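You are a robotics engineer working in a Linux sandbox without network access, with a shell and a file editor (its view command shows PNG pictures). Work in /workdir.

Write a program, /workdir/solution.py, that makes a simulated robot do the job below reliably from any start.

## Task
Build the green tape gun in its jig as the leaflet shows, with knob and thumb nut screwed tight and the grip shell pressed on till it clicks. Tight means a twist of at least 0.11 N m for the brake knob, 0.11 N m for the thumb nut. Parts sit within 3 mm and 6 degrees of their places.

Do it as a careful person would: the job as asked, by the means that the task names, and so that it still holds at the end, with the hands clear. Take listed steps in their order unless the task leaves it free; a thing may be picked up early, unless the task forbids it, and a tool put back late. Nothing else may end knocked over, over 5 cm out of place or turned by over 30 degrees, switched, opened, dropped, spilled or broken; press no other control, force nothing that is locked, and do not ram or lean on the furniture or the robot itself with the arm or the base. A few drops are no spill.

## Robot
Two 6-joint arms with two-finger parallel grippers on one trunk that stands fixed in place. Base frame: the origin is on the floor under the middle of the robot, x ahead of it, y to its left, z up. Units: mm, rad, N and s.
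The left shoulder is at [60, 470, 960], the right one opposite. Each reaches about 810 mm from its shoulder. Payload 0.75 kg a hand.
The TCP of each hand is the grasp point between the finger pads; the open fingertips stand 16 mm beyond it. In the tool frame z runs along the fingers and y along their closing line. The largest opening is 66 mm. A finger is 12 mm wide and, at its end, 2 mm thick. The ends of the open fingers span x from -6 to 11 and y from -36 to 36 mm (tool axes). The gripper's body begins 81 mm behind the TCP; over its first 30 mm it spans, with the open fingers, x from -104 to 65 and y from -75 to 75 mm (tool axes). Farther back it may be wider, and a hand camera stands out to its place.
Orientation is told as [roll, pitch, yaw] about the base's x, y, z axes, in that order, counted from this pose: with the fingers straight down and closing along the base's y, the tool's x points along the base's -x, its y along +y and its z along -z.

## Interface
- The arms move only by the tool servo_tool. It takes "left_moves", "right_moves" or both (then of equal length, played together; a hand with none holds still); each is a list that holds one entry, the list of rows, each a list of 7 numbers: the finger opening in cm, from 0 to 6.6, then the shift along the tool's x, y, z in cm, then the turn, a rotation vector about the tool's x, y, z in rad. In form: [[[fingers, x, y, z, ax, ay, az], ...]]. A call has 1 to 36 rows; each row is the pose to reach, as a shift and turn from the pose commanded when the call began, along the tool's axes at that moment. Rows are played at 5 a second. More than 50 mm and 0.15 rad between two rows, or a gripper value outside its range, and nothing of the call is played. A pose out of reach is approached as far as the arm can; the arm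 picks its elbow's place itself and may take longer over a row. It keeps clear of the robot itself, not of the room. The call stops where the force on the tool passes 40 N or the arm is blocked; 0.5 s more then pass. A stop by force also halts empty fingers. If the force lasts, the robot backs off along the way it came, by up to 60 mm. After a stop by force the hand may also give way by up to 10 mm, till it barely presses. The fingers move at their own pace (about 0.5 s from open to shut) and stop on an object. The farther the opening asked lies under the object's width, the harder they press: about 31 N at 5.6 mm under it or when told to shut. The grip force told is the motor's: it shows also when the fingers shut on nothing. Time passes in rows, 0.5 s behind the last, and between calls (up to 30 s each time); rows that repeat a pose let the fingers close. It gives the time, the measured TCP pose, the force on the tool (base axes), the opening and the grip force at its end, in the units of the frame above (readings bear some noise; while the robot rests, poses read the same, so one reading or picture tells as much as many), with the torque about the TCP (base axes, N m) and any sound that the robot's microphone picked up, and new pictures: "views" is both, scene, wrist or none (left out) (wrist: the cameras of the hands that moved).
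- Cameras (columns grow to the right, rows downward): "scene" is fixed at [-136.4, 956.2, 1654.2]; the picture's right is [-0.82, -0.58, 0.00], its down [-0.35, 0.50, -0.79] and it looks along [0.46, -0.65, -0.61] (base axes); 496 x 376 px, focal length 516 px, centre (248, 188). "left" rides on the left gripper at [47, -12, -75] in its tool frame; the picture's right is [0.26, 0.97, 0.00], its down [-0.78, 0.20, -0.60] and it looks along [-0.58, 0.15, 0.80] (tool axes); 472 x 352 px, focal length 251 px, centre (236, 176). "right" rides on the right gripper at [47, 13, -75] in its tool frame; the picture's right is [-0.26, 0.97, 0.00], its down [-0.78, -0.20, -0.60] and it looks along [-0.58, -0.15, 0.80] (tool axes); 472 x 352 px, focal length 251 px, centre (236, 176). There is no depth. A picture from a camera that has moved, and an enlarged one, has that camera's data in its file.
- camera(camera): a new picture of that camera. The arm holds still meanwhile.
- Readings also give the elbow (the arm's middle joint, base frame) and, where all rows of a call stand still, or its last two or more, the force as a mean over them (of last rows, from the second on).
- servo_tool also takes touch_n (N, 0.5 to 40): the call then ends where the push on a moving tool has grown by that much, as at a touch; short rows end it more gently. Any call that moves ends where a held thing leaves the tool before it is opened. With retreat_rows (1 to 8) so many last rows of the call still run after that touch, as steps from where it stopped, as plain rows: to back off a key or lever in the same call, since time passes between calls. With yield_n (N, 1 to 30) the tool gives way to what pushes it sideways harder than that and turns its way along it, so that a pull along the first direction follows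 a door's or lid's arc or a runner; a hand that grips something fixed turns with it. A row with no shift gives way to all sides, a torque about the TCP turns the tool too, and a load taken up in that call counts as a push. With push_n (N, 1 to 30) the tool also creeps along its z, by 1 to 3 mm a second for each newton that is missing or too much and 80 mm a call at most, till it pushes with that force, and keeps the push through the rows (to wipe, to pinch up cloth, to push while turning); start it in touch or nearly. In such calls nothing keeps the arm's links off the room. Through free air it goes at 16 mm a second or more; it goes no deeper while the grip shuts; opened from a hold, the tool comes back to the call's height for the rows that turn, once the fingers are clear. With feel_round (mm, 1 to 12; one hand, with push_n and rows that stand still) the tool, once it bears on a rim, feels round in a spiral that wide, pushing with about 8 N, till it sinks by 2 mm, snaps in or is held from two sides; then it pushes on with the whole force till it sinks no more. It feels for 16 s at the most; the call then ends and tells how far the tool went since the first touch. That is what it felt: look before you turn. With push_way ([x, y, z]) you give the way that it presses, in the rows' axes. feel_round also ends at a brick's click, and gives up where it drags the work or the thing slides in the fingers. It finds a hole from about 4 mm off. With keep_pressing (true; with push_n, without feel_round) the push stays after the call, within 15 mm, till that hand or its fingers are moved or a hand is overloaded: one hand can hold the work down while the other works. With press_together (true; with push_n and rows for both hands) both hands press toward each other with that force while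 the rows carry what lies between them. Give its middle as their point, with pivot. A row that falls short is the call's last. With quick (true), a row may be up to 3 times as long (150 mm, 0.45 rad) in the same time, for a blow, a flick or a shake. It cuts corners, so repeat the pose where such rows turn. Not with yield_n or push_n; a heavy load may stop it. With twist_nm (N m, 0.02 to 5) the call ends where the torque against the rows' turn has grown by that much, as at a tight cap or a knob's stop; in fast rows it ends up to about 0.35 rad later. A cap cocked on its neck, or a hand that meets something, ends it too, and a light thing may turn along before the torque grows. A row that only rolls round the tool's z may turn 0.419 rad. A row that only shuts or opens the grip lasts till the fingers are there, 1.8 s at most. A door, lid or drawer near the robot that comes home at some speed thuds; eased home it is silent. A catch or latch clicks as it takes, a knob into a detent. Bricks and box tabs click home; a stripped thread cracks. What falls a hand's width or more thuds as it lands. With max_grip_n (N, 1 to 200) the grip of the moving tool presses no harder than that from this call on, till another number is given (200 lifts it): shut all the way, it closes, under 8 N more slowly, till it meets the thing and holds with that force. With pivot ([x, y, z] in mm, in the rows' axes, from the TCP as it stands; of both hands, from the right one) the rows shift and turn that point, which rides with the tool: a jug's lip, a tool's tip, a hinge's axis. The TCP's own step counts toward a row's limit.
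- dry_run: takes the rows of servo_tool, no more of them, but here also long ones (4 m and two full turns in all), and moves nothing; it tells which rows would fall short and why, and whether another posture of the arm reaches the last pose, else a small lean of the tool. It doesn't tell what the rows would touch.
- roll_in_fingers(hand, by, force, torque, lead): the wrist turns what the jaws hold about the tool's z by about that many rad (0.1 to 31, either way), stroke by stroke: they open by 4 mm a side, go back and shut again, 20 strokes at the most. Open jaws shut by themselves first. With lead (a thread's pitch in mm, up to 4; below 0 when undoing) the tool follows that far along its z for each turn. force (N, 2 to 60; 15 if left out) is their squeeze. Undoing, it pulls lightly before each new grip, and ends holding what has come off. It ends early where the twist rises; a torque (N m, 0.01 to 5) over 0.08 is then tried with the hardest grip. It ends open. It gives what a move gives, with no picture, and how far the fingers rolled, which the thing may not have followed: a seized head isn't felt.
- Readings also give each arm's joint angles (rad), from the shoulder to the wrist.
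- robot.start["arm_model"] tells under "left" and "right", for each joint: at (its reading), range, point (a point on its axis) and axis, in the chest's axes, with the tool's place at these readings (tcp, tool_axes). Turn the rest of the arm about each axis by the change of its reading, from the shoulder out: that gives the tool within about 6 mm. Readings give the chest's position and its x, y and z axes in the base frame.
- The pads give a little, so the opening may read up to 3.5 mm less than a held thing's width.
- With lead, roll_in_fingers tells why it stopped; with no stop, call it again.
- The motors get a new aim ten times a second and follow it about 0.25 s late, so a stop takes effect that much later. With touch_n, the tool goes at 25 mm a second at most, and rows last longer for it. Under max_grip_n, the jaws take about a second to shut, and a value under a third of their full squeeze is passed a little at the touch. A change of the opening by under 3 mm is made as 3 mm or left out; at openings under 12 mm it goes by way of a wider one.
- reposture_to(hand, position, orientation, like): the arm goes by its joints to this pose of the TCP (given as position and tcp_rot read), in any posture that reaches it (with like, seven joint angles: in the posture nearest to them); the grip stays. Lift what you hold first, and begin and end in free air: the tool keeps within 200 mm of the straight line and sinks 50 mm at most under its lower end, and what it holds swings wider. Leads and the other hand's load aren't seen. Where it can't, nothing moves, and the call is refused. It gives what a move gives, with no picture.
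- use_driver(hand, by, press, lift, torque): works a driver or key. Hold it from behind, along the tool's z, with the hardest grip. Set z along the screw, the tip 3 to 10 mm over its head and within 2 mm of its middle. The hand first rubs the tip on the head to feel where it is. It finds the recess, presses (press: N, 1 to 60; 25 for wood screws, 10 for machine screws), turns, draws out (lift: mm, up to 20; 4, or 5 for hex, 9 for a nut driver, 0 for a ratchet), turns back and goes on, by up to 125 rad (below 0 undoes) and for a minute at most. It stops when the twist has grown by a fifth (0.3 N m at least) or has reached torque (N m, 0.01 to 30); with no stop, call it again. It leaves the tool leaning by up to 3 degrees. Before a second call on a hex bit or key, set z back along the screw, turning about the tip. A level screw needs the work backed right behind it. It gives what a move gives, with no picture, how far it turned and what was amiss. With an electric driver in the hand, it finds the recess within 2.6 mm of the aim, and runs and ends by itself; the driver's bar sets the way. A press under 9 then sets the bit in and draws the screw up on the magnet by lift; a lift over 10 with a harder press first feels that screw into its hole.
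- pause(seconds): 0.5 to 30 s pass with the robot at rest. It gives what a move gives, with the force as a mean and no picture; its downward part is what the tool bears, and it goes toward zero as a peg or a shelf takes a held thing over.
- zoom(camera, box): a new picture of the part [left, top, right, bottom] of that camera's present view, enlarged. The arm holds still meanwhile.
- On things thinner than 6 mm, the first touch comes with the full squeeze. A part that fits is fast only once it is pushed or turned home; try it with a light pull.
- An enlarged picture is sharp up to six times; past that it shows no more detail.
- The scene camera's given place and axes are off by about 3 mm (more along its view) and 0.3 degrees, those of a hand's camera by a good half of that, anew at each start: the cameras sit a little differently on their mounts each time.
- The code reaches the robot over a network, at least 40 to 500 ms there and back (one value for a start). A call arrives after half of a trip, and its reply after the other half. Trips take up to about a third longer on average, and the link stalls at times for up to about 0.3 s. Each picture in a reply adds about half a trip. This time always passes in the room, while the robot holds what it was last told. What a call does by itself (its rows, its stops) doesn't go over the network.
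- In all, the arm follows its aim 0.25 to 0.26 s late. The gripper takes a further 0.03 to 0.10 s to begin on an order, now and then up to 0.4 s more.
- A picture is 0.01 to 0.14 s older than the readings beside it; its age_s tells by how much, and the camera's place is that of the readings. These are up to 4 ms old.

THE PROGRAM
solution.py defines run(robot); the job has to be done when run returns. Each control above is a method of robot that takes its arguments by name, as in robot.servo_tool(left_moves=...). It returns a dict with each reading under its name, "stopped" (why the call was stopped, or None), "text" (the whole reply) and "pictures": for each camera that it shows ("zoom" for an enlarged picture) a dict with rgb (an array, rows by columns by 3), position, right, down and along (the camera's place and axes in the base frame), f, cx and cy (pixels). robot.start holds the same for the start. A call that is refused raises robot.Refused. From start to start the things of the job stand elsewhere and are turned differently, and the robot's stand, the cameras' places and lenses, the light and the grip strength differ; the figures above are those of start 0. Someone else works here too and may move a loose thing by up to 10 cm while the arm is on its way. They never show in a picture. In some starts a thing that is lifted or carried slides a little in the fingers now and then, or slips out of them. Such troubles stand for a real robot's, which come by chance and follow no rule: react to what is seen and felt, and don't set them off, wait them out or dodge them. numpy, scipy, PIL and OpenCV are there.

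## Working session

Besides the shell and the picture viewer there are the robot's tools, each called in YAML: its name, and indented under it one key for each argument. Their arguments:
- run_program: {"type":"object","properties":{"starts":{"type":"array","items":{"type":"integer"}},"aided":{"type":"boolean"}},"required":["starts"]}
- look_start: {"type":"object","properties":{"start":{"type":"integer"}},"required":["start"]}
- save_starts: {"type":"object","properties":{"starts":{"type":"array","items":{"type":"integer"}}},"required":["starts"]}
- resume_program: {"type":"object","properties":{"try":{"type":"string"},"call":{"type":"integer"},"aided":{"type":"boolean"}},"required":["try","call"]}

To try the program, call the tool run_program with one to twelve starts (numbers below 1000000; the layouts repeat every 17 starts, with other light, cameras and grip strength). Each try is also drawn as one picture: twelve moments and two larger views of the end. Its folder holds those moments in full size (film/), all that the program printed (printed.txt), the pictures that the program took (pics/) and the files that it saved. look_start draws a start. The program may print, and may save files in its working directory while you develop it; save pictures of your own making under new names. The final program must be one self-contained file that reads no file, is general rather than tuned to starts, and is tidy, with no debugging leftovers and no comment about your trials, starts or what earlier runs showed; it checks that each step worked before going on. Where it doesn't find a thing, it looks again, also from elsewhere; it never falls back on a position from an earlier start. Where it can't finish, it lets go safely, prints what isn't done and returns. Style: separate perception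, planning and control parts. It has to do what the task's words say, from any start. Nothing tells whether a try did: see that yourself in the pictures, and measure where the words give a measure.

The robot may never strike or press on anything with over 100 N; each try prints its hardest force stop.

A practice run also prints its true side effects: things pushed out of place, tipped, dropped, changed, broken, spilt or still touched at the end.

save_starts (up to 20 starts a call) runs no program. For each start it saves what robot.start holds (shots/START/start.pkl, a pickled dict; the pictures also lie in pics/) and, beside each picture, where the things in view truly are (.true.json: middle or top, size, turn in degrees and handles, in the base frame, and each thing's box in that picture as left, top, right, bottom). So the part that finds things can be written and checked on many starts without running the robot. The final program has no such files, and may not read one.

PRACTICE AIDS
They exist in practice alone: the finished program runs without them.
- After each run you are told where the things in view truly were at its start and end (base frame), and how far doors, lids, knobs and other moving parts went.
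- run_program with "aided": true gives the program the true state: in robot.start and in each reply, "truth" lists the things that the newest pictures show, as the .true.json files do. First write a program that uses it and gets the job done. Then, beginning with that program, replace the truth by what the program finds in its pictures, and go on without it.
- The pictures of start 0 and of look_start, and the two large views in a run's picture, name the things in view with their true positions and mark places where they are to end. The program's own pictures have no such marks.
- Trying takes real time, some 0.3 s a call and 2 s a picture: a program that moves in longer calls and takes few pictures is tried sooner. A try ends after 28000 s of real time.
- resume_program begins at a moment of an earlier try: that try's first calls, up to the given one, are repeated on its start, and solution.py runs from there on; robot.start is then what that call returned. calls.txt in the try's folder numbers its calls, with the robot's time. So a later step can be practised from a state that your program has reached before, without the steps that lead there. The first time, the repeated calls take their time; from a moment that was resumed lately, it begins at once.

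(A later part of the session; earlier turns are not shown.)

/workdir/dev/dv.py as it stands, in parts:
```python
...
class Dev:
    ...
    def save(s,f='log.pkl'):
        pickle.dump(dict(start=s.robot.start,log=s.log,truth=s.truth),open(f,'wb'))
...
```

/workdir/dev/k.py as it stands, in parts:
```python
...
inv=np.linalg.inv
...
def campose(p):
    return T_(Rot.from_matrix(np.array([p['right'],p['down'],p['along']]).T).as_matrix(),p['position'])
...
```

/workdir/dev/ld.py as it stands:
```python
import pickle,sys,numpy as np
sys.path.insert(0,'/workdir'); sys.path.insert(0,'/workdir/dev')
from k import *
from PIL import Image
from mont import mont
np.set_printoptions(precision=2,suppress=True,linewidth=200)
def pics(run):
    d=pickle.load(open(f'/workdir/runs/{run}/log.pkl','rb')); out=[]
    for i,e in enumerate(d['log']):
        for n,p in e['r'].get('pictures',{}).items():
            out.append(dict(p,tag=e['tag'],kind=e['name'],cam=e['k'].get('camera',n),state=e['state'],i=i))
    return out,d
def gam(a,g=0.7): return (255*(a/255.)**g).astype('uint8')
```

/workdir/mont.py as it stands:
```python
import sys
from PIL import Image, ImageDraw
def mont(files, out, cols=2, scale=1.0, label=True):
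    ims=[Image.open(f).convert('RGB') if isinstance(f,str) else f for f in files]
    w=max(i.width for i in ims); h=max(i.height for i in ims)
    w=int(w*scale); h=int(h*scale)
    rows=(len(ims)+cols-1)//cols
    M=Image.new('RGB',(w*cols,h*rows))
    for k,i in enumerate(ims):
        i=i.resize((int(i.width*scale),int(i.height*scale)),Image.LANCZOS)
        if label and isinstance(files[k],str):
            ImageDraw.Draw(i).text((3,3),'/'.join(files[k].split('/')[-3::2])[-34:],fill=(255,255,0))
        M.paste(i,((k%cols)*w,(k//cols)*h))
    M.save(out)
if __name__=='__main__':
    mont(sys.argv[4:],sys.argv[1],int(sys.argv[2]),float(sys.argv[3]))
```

View /workdir/tmp/a.png

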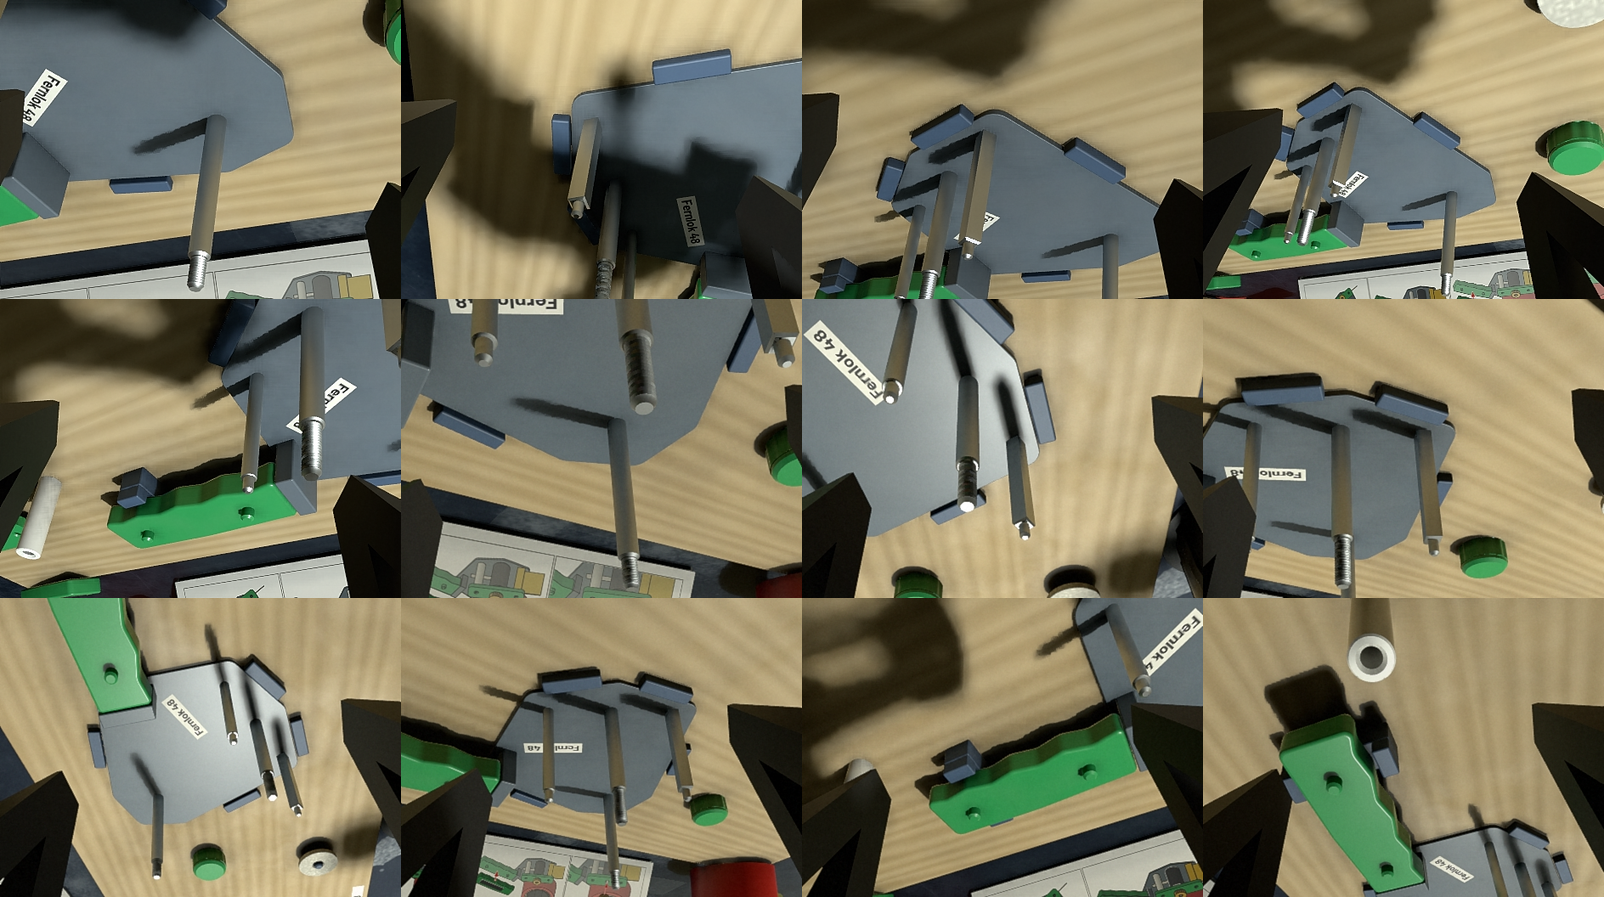

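View /workdir/tmp/b.png

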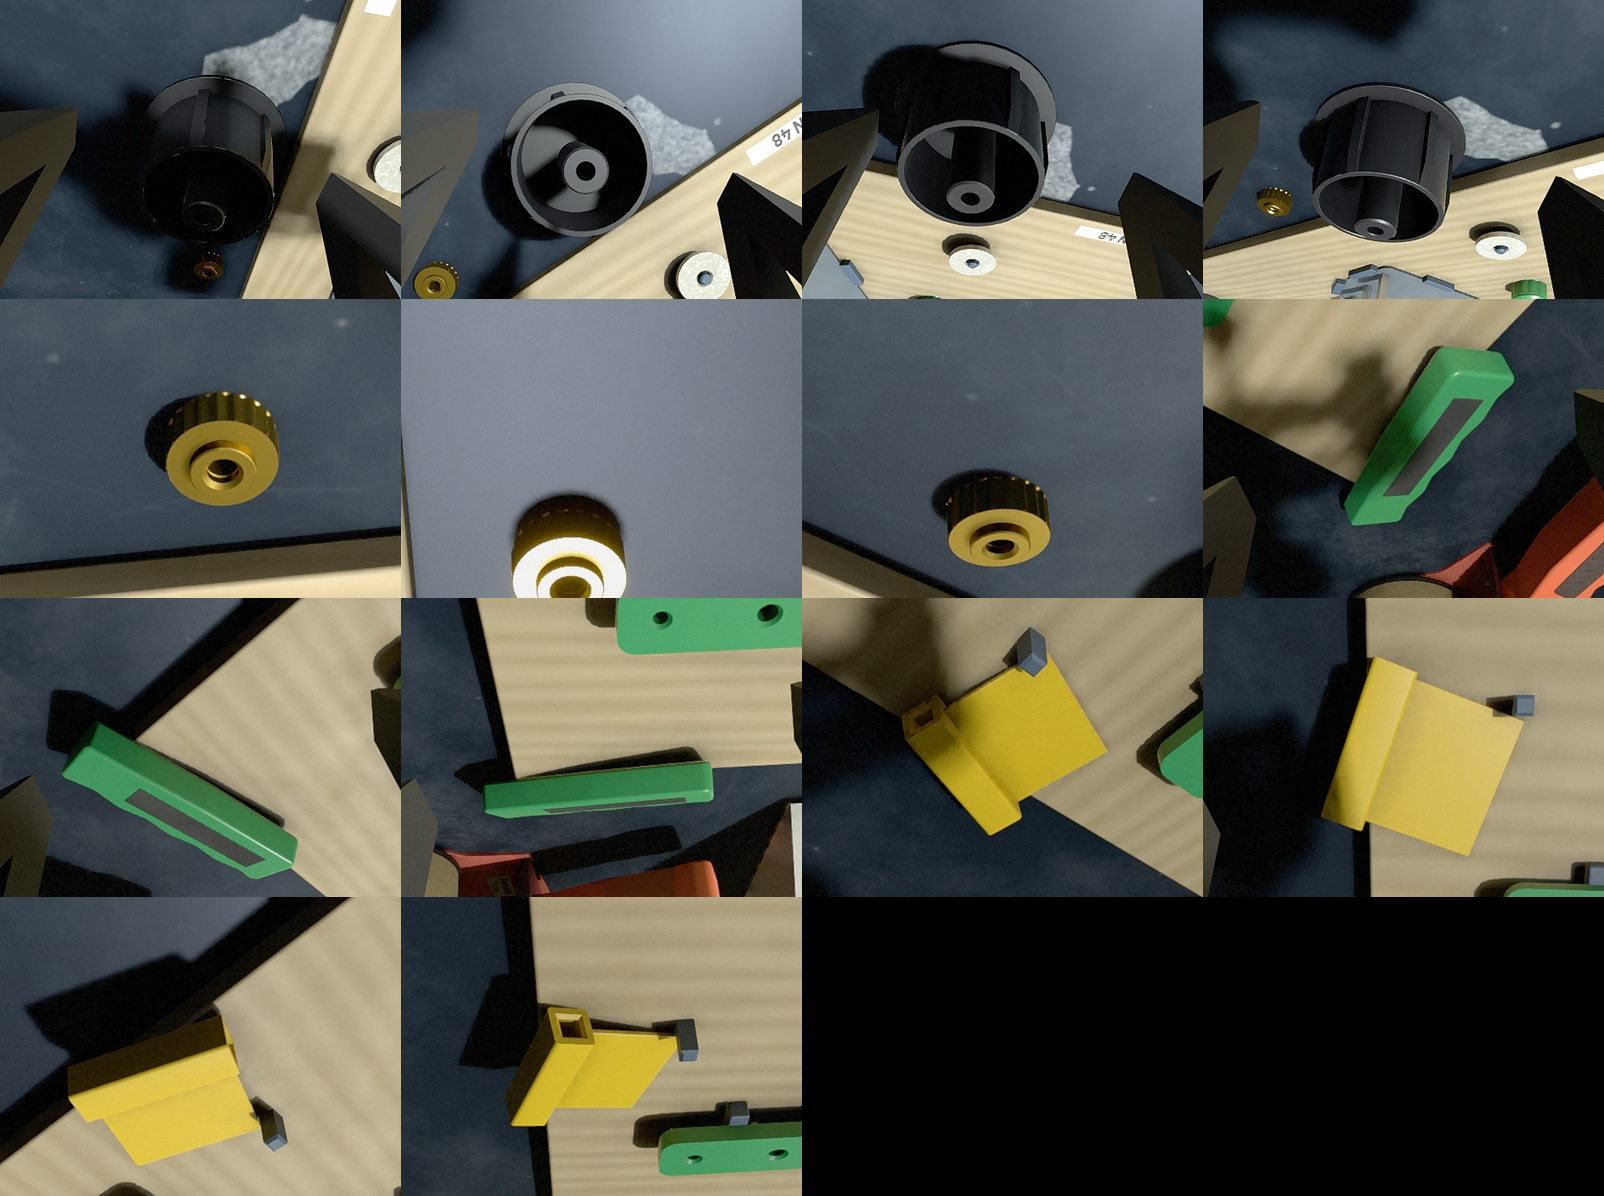

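```bash
cd /workdir; cat >> dev/ld.py <<'EOF'
import cv2, json
def rectify(p,C,z,x0,x1,y0,y1,s=5,org=(0,0,0),grid=10):
    """plan view: right = -y, up = +x"""
    xs=np.arange(x1,x0,-1/s); ys=np.arange(y1,y0,-1/s)
    X,Y=np.meshgrid(xs,ys,indexing='ij'); W=np.stack([X,Y,X*0+z],-1)+org
    c=(W-C[:3,3])@C[:3,:3]
    u=p['f']*c[...,0]/c[...,2]+p['cx']-.5; v=p['f']*c[...,1]/c[...,2]+p['cy']-.5
    im=cv2.remap(gam(p['rgb'],.8),u.astype('f4'),v.astype('f4'),cv2.INTER_CUBIC)
    for x in range(int(np.ceil(x0/grid))*grid,x1,grid):
        cv2.putText(im,str(x),(0,int((x1-x)*s)+4),0,.35,(255,255,0))
        for y in range(int(np.ceil(y0/grid))*grid,y1,grid):
            cv2.circle(im,(int((y1-y)*s),int((x1-x)*s)),1,(255,0,0),-1)
    for y in range(int(np.ceil(y0/grid))*grid,y1,grid): cv2.putText(im,str(y),(int((y1-y)*s)-10,10),0,.35,(255,255,0))
    return im
def loadpic(f):
    p=json.load(open(f[:-4]+'.json')); p['rgb']=np.array(Image.open(f).convert('RGB')); return p
EOF
python3 - <<'EOF'
import sys; sys.path.insert(0,'dev')
from ld import *
p=loadpic('runs/002_start0/pics/006_zoom.png')
a=rectify(p,campose(p),3,-80,100,-145,125,5,(505,100,754))
Image.fromarray(a).save('tmp/a.png')
EOF
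```

```text
(no output)
```

View /workdir/tmp/a.png

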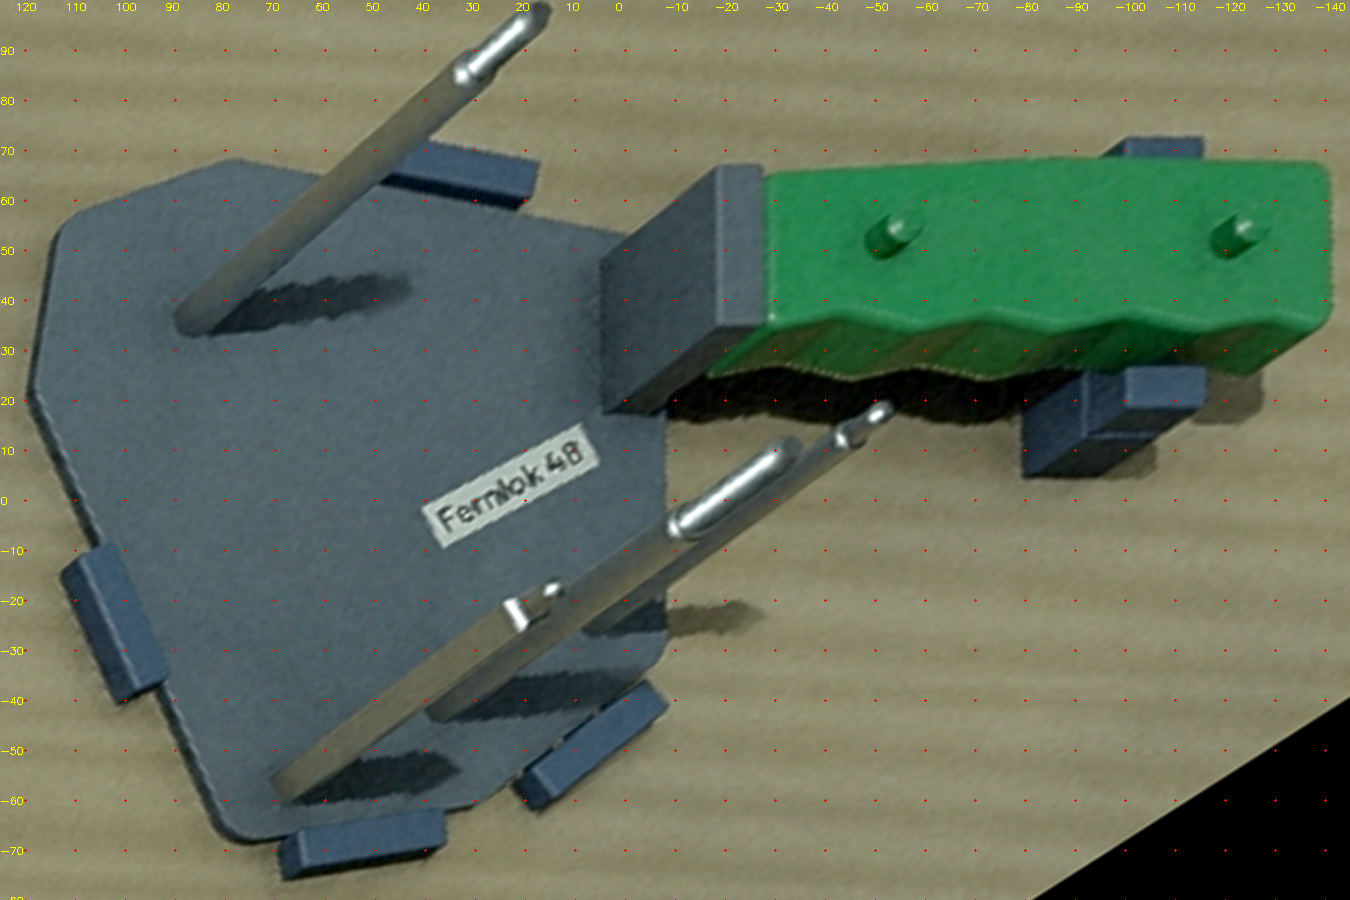

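```bash
cd /workdir; mkdir -p src; cat > src/10_geometry.py <<'EOF'
# ======================================================================
# Geometry: rigid transforms (4 x 4, mm) and the arms' kinematics
# ======================================================================

UP = np.array([0.0, 0.0, 1.0])
TOOL_DOWN = np.diag([-1.0, 1.0, -1.0])


def rigid(rotation=None, shift=None):
    pose = np.eye(4)
    if rotation is not None:
        pose[:3, :3] = rotation
    if shift is not None:
        pose[:3, 3] = shift
    return pose


def inverse(pose):
    return rigid(pose[:3, :3].T, -pose[:3, :3].T @ pose[:3, 3])


def apply(pose, points):
    return np.asarray(points, float) @ pose[:3, :3].T + pose[:3, 3]


def shifted(pose, shift):
    """The pose moved along the base's axes."""
    return rigid(pose[:3, :3], pose[:3, 3] + shift)


def unit(vectors):
    vectors = np.asarray(vectors, float)
    return vectors / (np.linalg.norm(vectors, axis=-1, keepdims=True) + 1e-12)


def rotation(vector):
    return cv2.Rodrigues(np.asarray(vector, float))[0]


def rotation_vector(matrix):
    return Rotation.from_matrix(matrix[:3, :3]).as_rotvec()


def rot_x(degrees):
    return rotation([np.radians(degrees), 0, 0])


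def rot_y(degrees):
    return rotation([0, np.radians(degrees), 0])


def rot_z(degrees):
    return rotation([0, 0, np.radians(degrees)])


def rotation_between(a, b):
    """The smallest rotation that takes direction a to direction b."""
    a, b = unit(a), unit(b)
    axis = np.cross(a, b)
    if np.linalg.norm(axis) < 1e-9:
        axis = np.cross(a, [0.6, 0.48, 0.64])
    return rotation(unit(axis) * np.arccos(np.clip(a @ b, -1, 1)))


def angle_between(a, b):
    return np.degrees(np.arccos(np.clip(unit(a) @ unit(b), -1, 1)))


def nudged(pose, twist):
    """The pose shifted by twist[:3] and turned about its origin by twist[3:]."""
    return rigid(rotation(twist[3:]) @ pose[:3, :3], pose[:3, 3] + twist[:3])


def difference(pose, origin):
    """The twist with which nudged() takes origin to pose."""
    turn = rotation_vector(pose[:3, :3] @ origin[:3, :3].T)
    return np.concatenate([pose[:3, 3] - origin[:3, 3], turn])


def gap(pose, other):
    """Distance (mm) and angle (degrees) between two poses."""
    twist = difference(pose, other)
    return np.linalg.norm(twist[:3]), np.degrees(np.linalg.norm(twist[3:]))


def blend(first, last, share):
    return nudged(first, share * difference(last, first))


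def tool_rotation(heading, lean, roll=0.0):
    """Fingers down, leaned towards the heading, then rolled (degrees)."""
    return rot_z(heading) @ rot_y(-lean) @ TOOL_DOWN @ rot_z(roll)


EOF
cat > src/20_shapes.py <<'EOF'
# ======================================================================
# Shapes: solids, meshes and the models of everything in the job
# ======================================================================


class Solid:
    """Rings of equally many corners, joined into a closed surface."""

    def __init__(self, rings, colours, drawn=True):
        self.rings = np.array(rings, float)
        bands = len(self.rings) + 1
        self.colours = [colours] * bands if isinstance(colours, str) else colours
        self.drawn = drawn

    def moved(self, pose):
        return Solid(apply(pose, self.rings), self.colours, self.drawn)


def circle(radius, centre=(0, 0), sides=24):
    turn = np.arange(sides) * 2 * np.pi / sides
    return np.c_[np.cos(turn), np.sin(turn)] * radius + centre


def rectangle(length, width, centre=(0, 0), degrees=0.0):
    corners = np.array([[1, 1], [-1, 1], [-1, -1], [1, -1]]) * [length, width] / 2
    return corners @ rot_z(degrees)[:2, :2].T + centre


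def rounded(outline, radii, steps=4):
    """A polygon with its corners replaced by arcs."""
    outline = np.asarray(outline, float)
    points = []
    for i, radius in enumerate(np.broadcast_to(radii, len(outline))):
        corner = outline[i]
        if radius == 0:
            points.append(corner)
            continue
        back = unit(outline[i - 1] - corner)
        ahead = unit(outline[(i + 1) % len(outline)] - corner)
        half = np.arccos(back @ ahead) / 2
        centre = corner + unit(back + ahead) * radius / np.sin(half)
        first = corner + back * radius / np.tan(half) - centre
        last = corner + ahead * radius / np.tan(half) - centre
        for share in np.linspace(0, 1, steps + 1):
            points.append(centre + radius * unit(first + share * (last - first)))
    return np.array(points)


def level(outline, z):
    return np.c_[outline, np.full(len(outline), float(z))]


def prism(outline, bottom, top, colour, drawn=True):
    """An anticlockwise outline, extruded along z."""
    return Solid([level(outline, bottom), level(outline, top)], colour, drawn)


def lathe(profile, colours, centre=(0, 0), sides=24, drawn=True):
    """A profile of (radius, z) points, from the underside round to the top."""
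    return Solid([level(circle(r, centre, sides), z) for r, z in profile], colours, drawn)


def decal(outline, z, colour, facing=1):
    """A flat mark on a face: a hole, a label or an inlay."""
    return Solid([level(outline[::facing], z + 0.05 * facing)], colour)


class Mesh:
    """Triangles for occlusion and colour, and points along every edge."""

    CREASE = np.cos(np.radians(38))

    def __init__(self, solids, spacing=1.5):
        corners, triangles, colours, edges, normals, sides = [], [], [], [], [], []
        for solid in solids:
            self._add(solid, corners, triangles, colours, edges, normals, sides)
        self.corners = np.array(corners)
        self.triangles = np.array(triangles)
        self.colours = np.array([COLOUR_NAMES.index(c) for c in colours])
        self.edges = np.array(edges).reshape(-1, 2)
        spans = np.diff(self.corners[self.edges], axis=1)[:, 0]
        counts = np.ceil(np.linalg.norm(spans, axis=1) / spacing - 1e-6).astype(int)
        self.edge_of = np.repeat(np.arange(len(counts)), counts)
        self.share = np.concatenate([(np.arange(n) + 0.5) / n for n in counts if n])
        self.points = (self.corners[self.edges[self.edge_of, 0]]
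                       + spans[self.edge_of] * self.share[:, None])
        self.tangents = unit(spans)[self.edge_of]
        self.normals = np.array(normals)[self.edge_of]
        self.sides = np.array([[COLOUR_NAMES.index(c) for c in s] for s in sides])[self.edge_of]
        self.creased = ((self.normals[:, 0] * self.normals[:, 1]).sum(1) < self.CREASE) | (
            self.sides[:, 0] != self.sides[:, 1])
        low, high = self.corners.min(0), self.corners.max(0)
        self.centre, self.radius = (low + high) / 2, np.linalg.norm(high - low) / 2

    @staticmethod
    def _add(solid, corners, triangles, colours, edges, normals, sides):
        rings = solid.rings
        count, size = rings.shape[:2]
        index = len(corners) + np.arange(count * size).reshape(count, size)
        after = np.roll(index, -1, axis=1)
        corners.extend(rings.reshape(-1, 3))
        following = np.roll(rings, -1, axis=1)
        caps = unit(np.cross(rings, following).sum(1))
        faces = unit(np.cross(following[1:] - rings[:-1], rings[1:] - following[:-1]))
        below = -caps[0] if count > 1 else caps[0]
        faces = np.concatenate([np.tile(below, (1, size, 1)), faces, np.tile(caps[-1], (1, size, 1))])
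        for ring, colour, order in ((-1, solid.colours[-1], 1), (0, solid.colours[0], -1))[:count]:
            if colour != "open":
                corners.append(rings[ring].mean(0))
                triangles.extend((len(corners) - 1, *(a, b)[::order])
                                 for a, b in zip(index[ring], after[ring]))
                colours.extend([colour] * size)
        for k, i in itertools.product(range(count), range(size)):
            band = k + 1 < count
            if band:
                triangles.append((index[k, i], after[k, i], after[k + 1, i]))
                triangles.append((index[k, i], after[k + 1, i], index[k + 1, i]))
                colours.extend([solid.colours[k + 1]] * 2)
            if not solid.drawn:
                continue
            pair = (solid.colours[k], solid.colours[k + 1]) if count > 1 else (solid.colours[0], "open")
            if count == 1 or "open" not in pair:
                edges.append((index[k, i], after[k, i]))
                normals.append((faces[k, i], faces[k + 1, i]))
                sides.append(pair)
            if band:
                edges.append((index[k, i], index[k + 1, i]))
                normals.append((faces[k + 1, i - 1], faces[k + 1, i]))
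                sides.append((solid.colours[k + 1],) * 2)


EOF
cat > src/30_fit.py <<'EOF'
# ======================================================================
# Perception: fitting models to the edges in pictures
# ======================================================================


def certainty(mm, degrees):
    """An information matrix from standard deviations along the base's axes."""
    spread = np.r_[np.broadcast_to(mm, 3), np.radians(np.broadcast_to(degrees, 3))]
    return np.diag(1.0 / spread ** 2)


class Placed:
    """A camera or a body: its pose, and what was believed of it beforehand."""

    def __init__(self, pose, prior=None, mesh=None, name=""):
        self.pose = pose.copy()
        self.expected = pose.copy()
        self.prior = prior
        self.mesh = mesh
        self.name = name
        self.spread = None


class Shot:
    """One picture, with the camera it was taken by."""

    def __init__(self, picture, camera):
        self.rgb = picture["rgb"].astype(np.float32)
        self.height, self.width = self.rgb.shape[:2]
        self.f = picture["f"]
        self.middle = np.array([picture["cx"], picture["cy"]]) - 0.5
        self.camera = camera
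        self.log = np.log(self.rgb + 18.0)

    def project(self, points):
        """Pixels of points given in the camera's frame."""
        return self.f * points[..., :2] / np.maximum(points[..., 2:], 1.0) + self.middle

    def pixels(self, points):
        """Pixels of points given in the work's frame."""
        return self.project(apply(inverse(self.camera.pose), points))

    def rays(self, pixels):
        pixels = np.asarray(pixels, float)
        return np.concatenate([(pixels - self.middle) / self.f, np.ones(pixels.shape[:-1] + (1,))], -1)

    def inside(self, pixels, margin=3):
        return ((pixels >= margin) & (pixels <= np.array([self.width, self.height]) - 1 - margin)).all(-1)

    def relative(self, body):
        return inverse(self.camera.pose) @ body.pose

    def sample(self, image, pixels):
        grid = pixels.reshape(len(pixels), -1, 2).astype(np.float32)
        values = cv2.remap(image, grid, None, cv2.INTER_LINEAR, borderMode=cv2.BORDER_REPLICATE)
        return values.reshape(pixels.shape[:-1] + image.shape[2:])


def cast(shot, rays, bodies):
    """Depth, body and colour of the first surface along each ray."""
    depth = np.full(len(rays), np.inf)
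    owner = np.full(len(rays), -1)
    colour = np.zeros(len(rays), int)
    directions = unit(rays)
    for number, body in enumerate(bodies):
        pose, mesh = shot.relative(body), body.mesh
        centre = apply(pose, mesh.centre)
        near = np.flatnonzero(centre @ centre - np.maximum(directions @ centre, 0) ** 2 < mesh.radius ** 2)
        if not len(near):
            continue
        a, b, c = apply(pose, mesh.corners)[mesh.triangles].transpose(1, 0, 2)
        walls = np.array([np.cross(b, a), np.cross(c, b), np.cross(a, c)])
        volume = (walls[0] * c).sum(1)
        facing = np.flatnonzero(volume > 0)
        walls = walls[:, facing]
        some = rays[near].astype(np.float32)
        hit = some @ walls[0].T.astype(np.float32) >= 0
        hit &= some @ walls[1].T.astype(np.float32) >= 0
        hit &= some @ walls[2].T.astype(np.float32) >= 0
        ray, face = np.nonzero(hit)
        reach = volume[facing][face] / np.maximum((rays[near][ray] * walls.sum(0)[face]).sum(1), 1e-9)
        order = np.argsort(-reach)
        ray, face, reach = near[ray[order]], facing[face[order]], reach[order]
        nearer = reach < depth[ray]
        ray = ray[nearer]
        depth[ray], owner[ray], colour[ray] = reach[nearer], number, mesh.colours[face[nearer]]
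    return depth, owner, colour


def visible_edges(shot, body, others, spacing=5.0, limit=450):
    """Indices of the body's edge points that show in the shot, thinned out."""
    pose, mesh = shot.relative(body), body.mesh
    sight = unit(inverse(pose)[:3, 3] - mesh.points)
    facing = (mesh.normals * sight[:, None]).sum(2)
    outline = facing[:, 0] * facing[:, 1] < 0
    ids = np.flatnonzero(outline | (mesh.creased & (facing.min(1) > 0.08)))
    ids = ids[np.abs((mesh.tangents[ids] * sight[ids]).sum(1)) < 0.97]
    points = apply(pose, mesh.points[ids])
    pixels = shot.project(points)
    keep = shot.inside(pixels) & (points[:, 2] > 20)
    ids, points, pixels = ids[keep], points[keep], pixels[keep]
    while True:
        cells = (pixels // spacing).astype(int) @ [1, 1000]
        kept = np.unique(cells, return_index=True)[1]
        if len(kept) <= 2 * limit:
            break
        spacing *= 1.3
    ids, points = ids[kept], points[kept]
    depth = cast(shot, points / points[:, 2:], [body] + [b for b in others if b is not body])[0]
    return ids[depth > points[:, 2] - 1.2]


class Trace:
    """The picture's edges found beside a body's projected edge points."""

    PEAKS = 4

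    def __init__(self, shot, body, others, reach, limit=450):
        self.shot, self.body = shot, body
        self.ids = visible_edges(shot, body, others, limit=limit)
        self.points = body.mesh.points[self.ids]
        self.support = np.zeros(len(self.ids))
        if not len(self.ids):
            return
        pose = shot.relative(body)
        self.pixels = shot.project(apply(pose, self.points))
        along = unit(shot.project(apply(pose, self.points + 0.1 * body.mesh.tangents[self.ids])) - self.pixels)
        self.across = along[:, ::-1] * [1, -1]
        steps = np.arange(-int(reach) - 3, int(reach) + 4)
        line = self.pixels[:, None] + steps[:, None] * self.across[:, None]
        band = line[:, :, None] + np.array([-2.0, -1.0, 0.0, 1.0, 2.0])[:, None] * along[:, None, None]
        profile = shot.sample(shot.log, band).mean(2)
        slope = gaussian_filter1d(profile, 1.0, axis=1, order=1)
        grey = slope.mean(2)
        strength = np.sqrt(grey ** 2 + 2.0 * ((slope - grey[..., None]) ** 2).sum(2))
        left, mid, right = strength[:, :-2], strength[:, 1:-1], strength[:, 2:]
        peak = (mid > left) & (mid >= right) & shot.inside(line[:, 1:-1], 1)
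        offset = steps[1:-1] + 0.5 * (left - right) / np.minimum(left - 2 * mid + right, -1e-9)
        weight = peak * mid ** 2 / (mid ** 2 + 0.035 ** 2)
        rank = np.argsort(-weight * np.exp(-0.5 * (steps[1:-1] / reach) ** 2), axis=1)[:, :self.PEAKS]
        self.weights = np.take_along_axis(weight, rank, 1)
        self.offsets = np.clip(np.take_along_axis(offset, rank, 1), -reach - 3, reach + 3)

    def equations(self, blur):
        """Weighted residuals (pixels) and their gradients by the body's place."""
        shot = self.shot
        world = apply(self.body.pose, self.points)
        local = apply(inverse(shot.camera.pose), world)
        moved = ((shot.project(local) - self.pixels) * self.across).sum(1)
        misses = self.offsets - moved[:, None]
        odds = self.weights * np.exp(-0.5 * (misses / blur) ** 2)
        total = odds.sum(1)
        self.support = total / (total + 0.15)
        residual = (odds * misses).sum(1) / (total + 1e-12)
        depth = np.maximum(local[:, 2:], 1.0)
        slope = np.c_[self.across, -(self.across * local[:, :2]).sum(1, keepdims=True) / depth] * shot.f / depth
        return world, slope @ shot.camera.pose[:3, :3].T, residual, self.support


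def adjust(traces, blurs):
    """Move every camera and body that has a prior so that the edges agree."""
    traces = [t for t in traces if len(t.ids)]
    free = list({id(n): n for t in traces for n in (t.body, t.shot.camera) if n.prior is not None}.values())
    slots = {id(n): slice(6 * i, 6 * i + 6) for i, n in enumerate(free)}
    for blur in blurs:
        normal, pull = np.zeros((6 * len(free),) * 2), np.zeros(6 * len(free))
        for node in free:
            normal[slots[id(node)], slots[id(node)]] = node.prior
            pull[slots[id(node)]] = node.prior @ difference(node.expected, node.pose)
        for trace in traces:
            world, slope, residual, weight = trace.equations(blur)
            rows = np.zeros((len(world), len(pull)))
            for node, sign in ((trace.body, 1), (trace.shot.camera, -1)):
                if id(node) in slots:
                    rows[:, slots[id(node)]] = sign * np.c_[slope, np.cross(world - node.pose[:3, 3], slope)]
            weighted = rows * (weight / (2.0 + blur ** 2))[:, None]
            normal += weighted.T @ rows
            pull += weighted.T @ residual
        if not free:
            return
        step = np.linalg.solve(normal, pull)
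        for node in free:
            node.pose = nudged(node.pose, step[slots[id(node)]])
    for node in free:
        node.spread = np.linalg.inv(normal)[slots[id(node)], slots[id(node)]]


def fit(shots, bodies, others=(), reach=10.0, limit=450):
    """Fit from coarse to fine; returns the last traces."""
    everything = list(bodies) + [b for b in others if b not in bodies]
    while True:
        traces = [Trace(s, b, everything, reach, limit) for s in shots for b in bodies]
        last = reach <= 3.0
        adjust(traces, np.geomspace(reach / 2, 0.8 if last else reach / 4.5, 5))
        if last:
            return traces
        reach = max(reach / 2, 3.0)


EOF
cat > dev/pm.py <<'EOF'
# parametric models for bundle adjustment
import itertools, cv2, numpy as np, json, os
from scipy.spatial.transform import Rotation
from scipy.ndimage import gaussian_filter1d
COLOUR_NAMES=['open','wood','table','blue','plate','steel','green','black','red','card','felt','rubber','white','yellow','brass','finger','hole','paper']
for f in ('10_geometry','20_shapes','30_fit'): exec(open(f'/workdir/src/{f}.py').read())
PAR=dict(p0x=78.5,p0y=65.5,p1x=66.5,p1y=100,p2x=30.3,p2y=107.3,p3x=-61,p3y=68,p4x=-51.7,p4y=17.5,p5x=-23.7,p5y=-20.5,p6x=61,p6y=-20.5,pr=6,pt=3,
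 ax=45.8,ay=73.5,ar=4,ah=66,atr=3,atop=78,
 mx=-31.2,my=23.5,mang=118,msp=35,mr=4,mh=55,mtop=78,gr=3,gh=55,gtr=2,gtop=63,sq=7,sang=118,
 bx=42,by=-12.3,bl=30.5,bw=9.5,bh=27,hx=42,hy=-73,hz0=13,hz1=28,pegy=34,pegr=3,pegh=5,pegx=0,
 lx=12,ly=10.5,la=118,ll=36,lw=9,
 j0x=73,j0y=24,j0a=79,j1x=-17,j1y=92,j1a=24,j2x=-60,j2y=42,j2a=100,j3x=-41,j3y=-4,j3a=126,jl=31,jw=6.5,jh=6,
 kx=42,ky=-99.5,kl=55,kw=15,kh=13,kt=8,kh2=22,
 BL=260,BW=700,BH=14,
 sL=56,sA=14.5,sB=16.5,sC=16,sw0=14.5,swa=1.2,swp=27,swf=0,sH=15,srad=3)
if os.path.exists('/workdir/dev/par.json'): PAR.update(json.load(open('/workdir/dev/par.json')))
def handle_outline(P):
    # x along the handle away from the plate (-y of board), y = +x of board
    t=np.linspace(-1,1,9); L=P['sL']
    back=np.c_[-t*L,P['sB']+(P['sA']-P['sC'])/2*t+((P['sA']+P['sC'])/2-P['sB'])*t*t]
    u=np.r_[-L,np.linspace(-49,49,22),L]
    front=np.c_[u,-P['sw0']-P['swa']*np.cos(2*np.pi*(u-P['swf'])/P['swp'])]
    o=np.r_[front,back]; r=np.zeros(len(o)); r[[0,len(u)-1,len(u),-1]]=P['srad']
    return rounded(o,r,2)
def frame(P):
    S=[prism(rounded([[P[f'p{i}x'],P[f'p{i}y']] for i in range(7)],P['pr']),0,P['pt'],'plate')]
    z=P['pt']
    S.append(lathe([(P['ar'],z),(P['ar'],P['ah']),(P['atr'],P['ah']+.01),(P['atr'],P['atop']-1.5),(P['atr']-1,P['atop'])],'steel',(P['ax'],P['ay']),16))
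    d=np.array([np.cos(np.radians(P['mang'])),np.sin(np.radians(P['mang']))])*P['msp']; m=np.array([P['mx'],P['my']])
    S.append(lathe([(P['mr'],z),(P['mr'],P['mh']),(P['atr'],P['mh']+.01),(P['atr'],P['mtop']-1.5),(P['atr']-1,P['mtop'])],'steel',m,16))
    tip=[(P['gtr'],P['gh']+.01),(P['gtr'],P['gtop']-1.5),(P['gtr']-1,P['gtop'])]
    S.append(lathe([(P['gr'],z),(P['gr'],P['gh'])]+tip,'steel',m-d,16))
    S.append(prism(rectangle(P['sq'],P['sq'],m+d,P['sang']),z,P['gh'],'steel')); S.append(lathe(tip,'steel',m+d,16))
    S.append(prism(rectangle(P['bl'],P['bw'],(P['bx'],P['by'])),z,P['bh'],'plate'))
    H=rigid(rot_z(-90),[P['hx'],P['hy'],0])
    S.append(prism(handle_outline(P),P['hz0'],P['hz1'],'green').moved(H))
    for s in (-1,1): S.append(lathe([(P['pegr'],P['hz1']),(P['pegr'],P['hz1']+P['pegh']-1),(P['pegr']-1,P['hz1']+P['pegh'])],'green',(s*P['pegy'],P['pegx']),12).moved(H))
    S.append(decal(rectangle(P['ll'],P['lw'],(P['lx'],P['ly']),P['la']),z,'paper'))
    return S
def board(P):
    S=[prism(rectangle(P['BL'],P['BW']),-P['BH'],0,'wood')]
    for i in range(4): S.append(prism(rectangle(P['jl'],P['jw'],(P[f'j{i}x'],P[f'j{i}y']),P[f'j{i}a']),0,P['jh'],'blue'))
    S.append(prism(rectangle(P['kl'],P['kw'],(P['kx'],P['ky'])),0,P['kh'],'blue'))
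    for s in (-1,1): S.append(prism(rectangle(P['kt'],P['kw'],(P['kx']+s*(P['kl']-P['kt'])/2,P['ky'])),P['kh'],P['kh2'],'blue'))
    return S
def jig(P): return frame(P)+board(P)
def overlay(shot,bodies,others=(),traces=None,scale=2,g=.8):
    im=cv2.resize((255*(shot.rgb/255)**g).astype('uint8'),None,fx=scale,fy=scale,interpolation=cv2.INTER_CUBIC)
    allb=list(bodies)+list(others)
    for b in bodies:
        ids=visible_edges(shot,b,allb,spacing=3,limit=3000)
        for p in shot.project(apply(shot.relative(b),b.mesh.points[ids])):
            x,y=np.round((p+.5)*scale-.5).astype(int); im[max(y,0):y+1,max(x,0):x+1]=(255,0,255)
            if scale>1.5: im[max(y,0):y+2,max(x,0):x+2]=(255,0,255)
    return im
def coarse_turn(shot,bodies,others,deg=7,rolls=(-4,-2,0,2,4)):
    """search camera rotation by oriented gradient correlation"""
    k=max(1,shot.f/300); small=cv2.resize(shot.log,None,fx=1/k,fy=1/k,interpolation=cv2.INTER_AREA); f=shot.f/k
    small=cv2.GaussianBlur(small,(0,0),1.)
    gx=cv2.Sobel(small,-1,1,0)/8; gy=cv2.Sobel(small,-1,0,1)/8
    xx=(gx*gx).sum(2);yy=(gy*gy).sum(2);xy=(gx*gy).sum(2); n=xx+yy+3*.03**2
    F=np.dstack([(xx-yy)/n,2*xy/n]); F=cv2.GaussianBlur(F,(0,0),1.)
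    R=int(np.radians(deg)*f); F=cv2.copyMakeBorder(F,R+20,R+20,R+20,R+20,cv2.BORDER_CONSTANT)
    W=[];Tn=[]
    for b in bodies:
        ids=visible_edges(shot,b,list(bodies)+list(others)); p=shot.relative(b)
        W.append(apply(p,b.mesh.points[ids])); Tn.append(apply(p,b.mesh.points[ids]+.1*b.mesh.tangents[ids]))
    W=np.concatenate(W);Tn=np.concatenate(Tn); best=None
    if len(W)<10: return 0
    c=unit(unit(W).mean(0))
    for roll in rolls:
        Rr=rotation(c*np.radians(roll)); p=shot.project(W@Rr.T); t=unit(shot.project(Tn@Rr.T)-p); o=np.c_[t[:,1]**2-t[:,0]**2,-2*t[:,0]*t[:,1]]
        q=np.clip(np.round((p+.5)/k-.5).astype(int)+20,0,np.array(small.shape[1::-1])+38); S=np.zeros((2*R+1,2*R+1))
        for (x,y),oo in zip(q,o): S+=F[y:y+2*R+1,x:x+2*R+1]@oo
        y,x=np.unravel_index(S.argmax(),S.shape)
        if best is None or S.max()>best[0]: best=(S.max(),Rr,np.array([x-R,y-R])*k)
    c2=shot.rays(shot.project(c*100)+best[2]); Rr=rotation_between(c,c2)@best[1]
    shot.camera.pose=shot.camera.pose@rigid(Rr.T)
    return best[0]/len(W)
EOF
cat > dev/t1.py <<'EOF'
from ld import *
from pm import *
import time
P,d=pics('004_start1')
B=np.array(d['truth']['tape gun board']['centre'])-[0,0,3]
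body=Placed(rigid(None,B),None,Mesh(jig(PAR)))
ims=[]
for i,p in enumerate(P):
    if p['kind']=='zoom' and p['tag'] in('frameA','frameB','posts','axle'):
        cam=Placed(campose(p),certainty(8,4)); s=Shot(p,cam); s0=Shot(P[i-1],cam)
        t=time.time(); sc=coarse_turn(s0,[body],[]); t1=time.time()
        fit([s0],[body],reach=6); tr=fit([s0,s],[body],reach=12)
        print(p['cam'],round(sc,2),difference(cam.pose,cam.expected)*[1,1,1,57.3,57.3,57.3],[round(t.support.mean(),2) for t in tr],round(t1-t,2),round(time.time()-t1,2))
        ims.append(Image.fromarray(overlay(s,[body],scale=1.6)))
mont([ims[k] for k in (3,4,8,11)],'/workdir/tmp/a.png',2,1)
EOF
cd dev; python3 t1.py
```

```text
left 0.41 [-1.37 -2.75 -1.82  1.22  0.93  1.95] [np.float64(0.55), np.float64(0.63)] 0.09 0.15
left 0.35 [0.75 4.52 5.07 2.63 1.9  2.21] [np.float64(0.64), np.float64(0.6)] 0.06 0.09
left 0.42 [-3.66 -0.15  2.6   1.48  1.44  2.12] [np.float64(0.66), np.float64(0.61)] 0.06 0.09
left 0.5 [-2.33  0.88  0.75  1.17  1.29  1.78] [np.float64(0.69), np.float64(0.65)] 0.05 0.09
left 0.41 [-1.75 -2.81  4.25  1.83  1.81  3.06] [np.float64(0.63), np.float64(0.6)] 0.06 0.13
right 0.5 [ 1.89 -2.91  0.81 -2.16 -1.3   3.41] [np.float64(0.68), np.float64(0.56)] 0.08 0.12
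right 0.44 [ 5.47 -0.92  1.73 -1.59 -0.85  2.56] [np.float64(0.64), np.float64(0.52)] 0.08 0.12
right 0.45 [ 3.05 -7.04  2.22 -1.78 -1.26  4.68] [np.float64(0.62), np.float64(0.56)] 0.12 0.17
right 0.53 [ 5.73  1.85  2.32 -2.19 -0.58  2.11] [np.float64(0.73), np.float64(0.67)] 0.1 0.14
right 0.47 [ 2.56 -4.71  2.78 -2.13 -1.01  3.96] [np.float64(0.66), np.float64(0.61)] 0.06 0.1
right 0.43 [ 0.48 -0.59  2.48 -2.29 -0.4   3.  ] [np.float64(0.64), np.float64(0.59)] 0.06 0.09
right 0.46 [ 4.24  1.67  3.1  -2.47 -0.45  2.8 ] [np.float64(0.71), np.float64(0.64)] 0.07 0.1
right 0.39 [ 2.92 -1.71  0.86 -2.44 -0.87  3.91] [np.float64(0.63), np.float64(0.65)] 0.07 0.1
```

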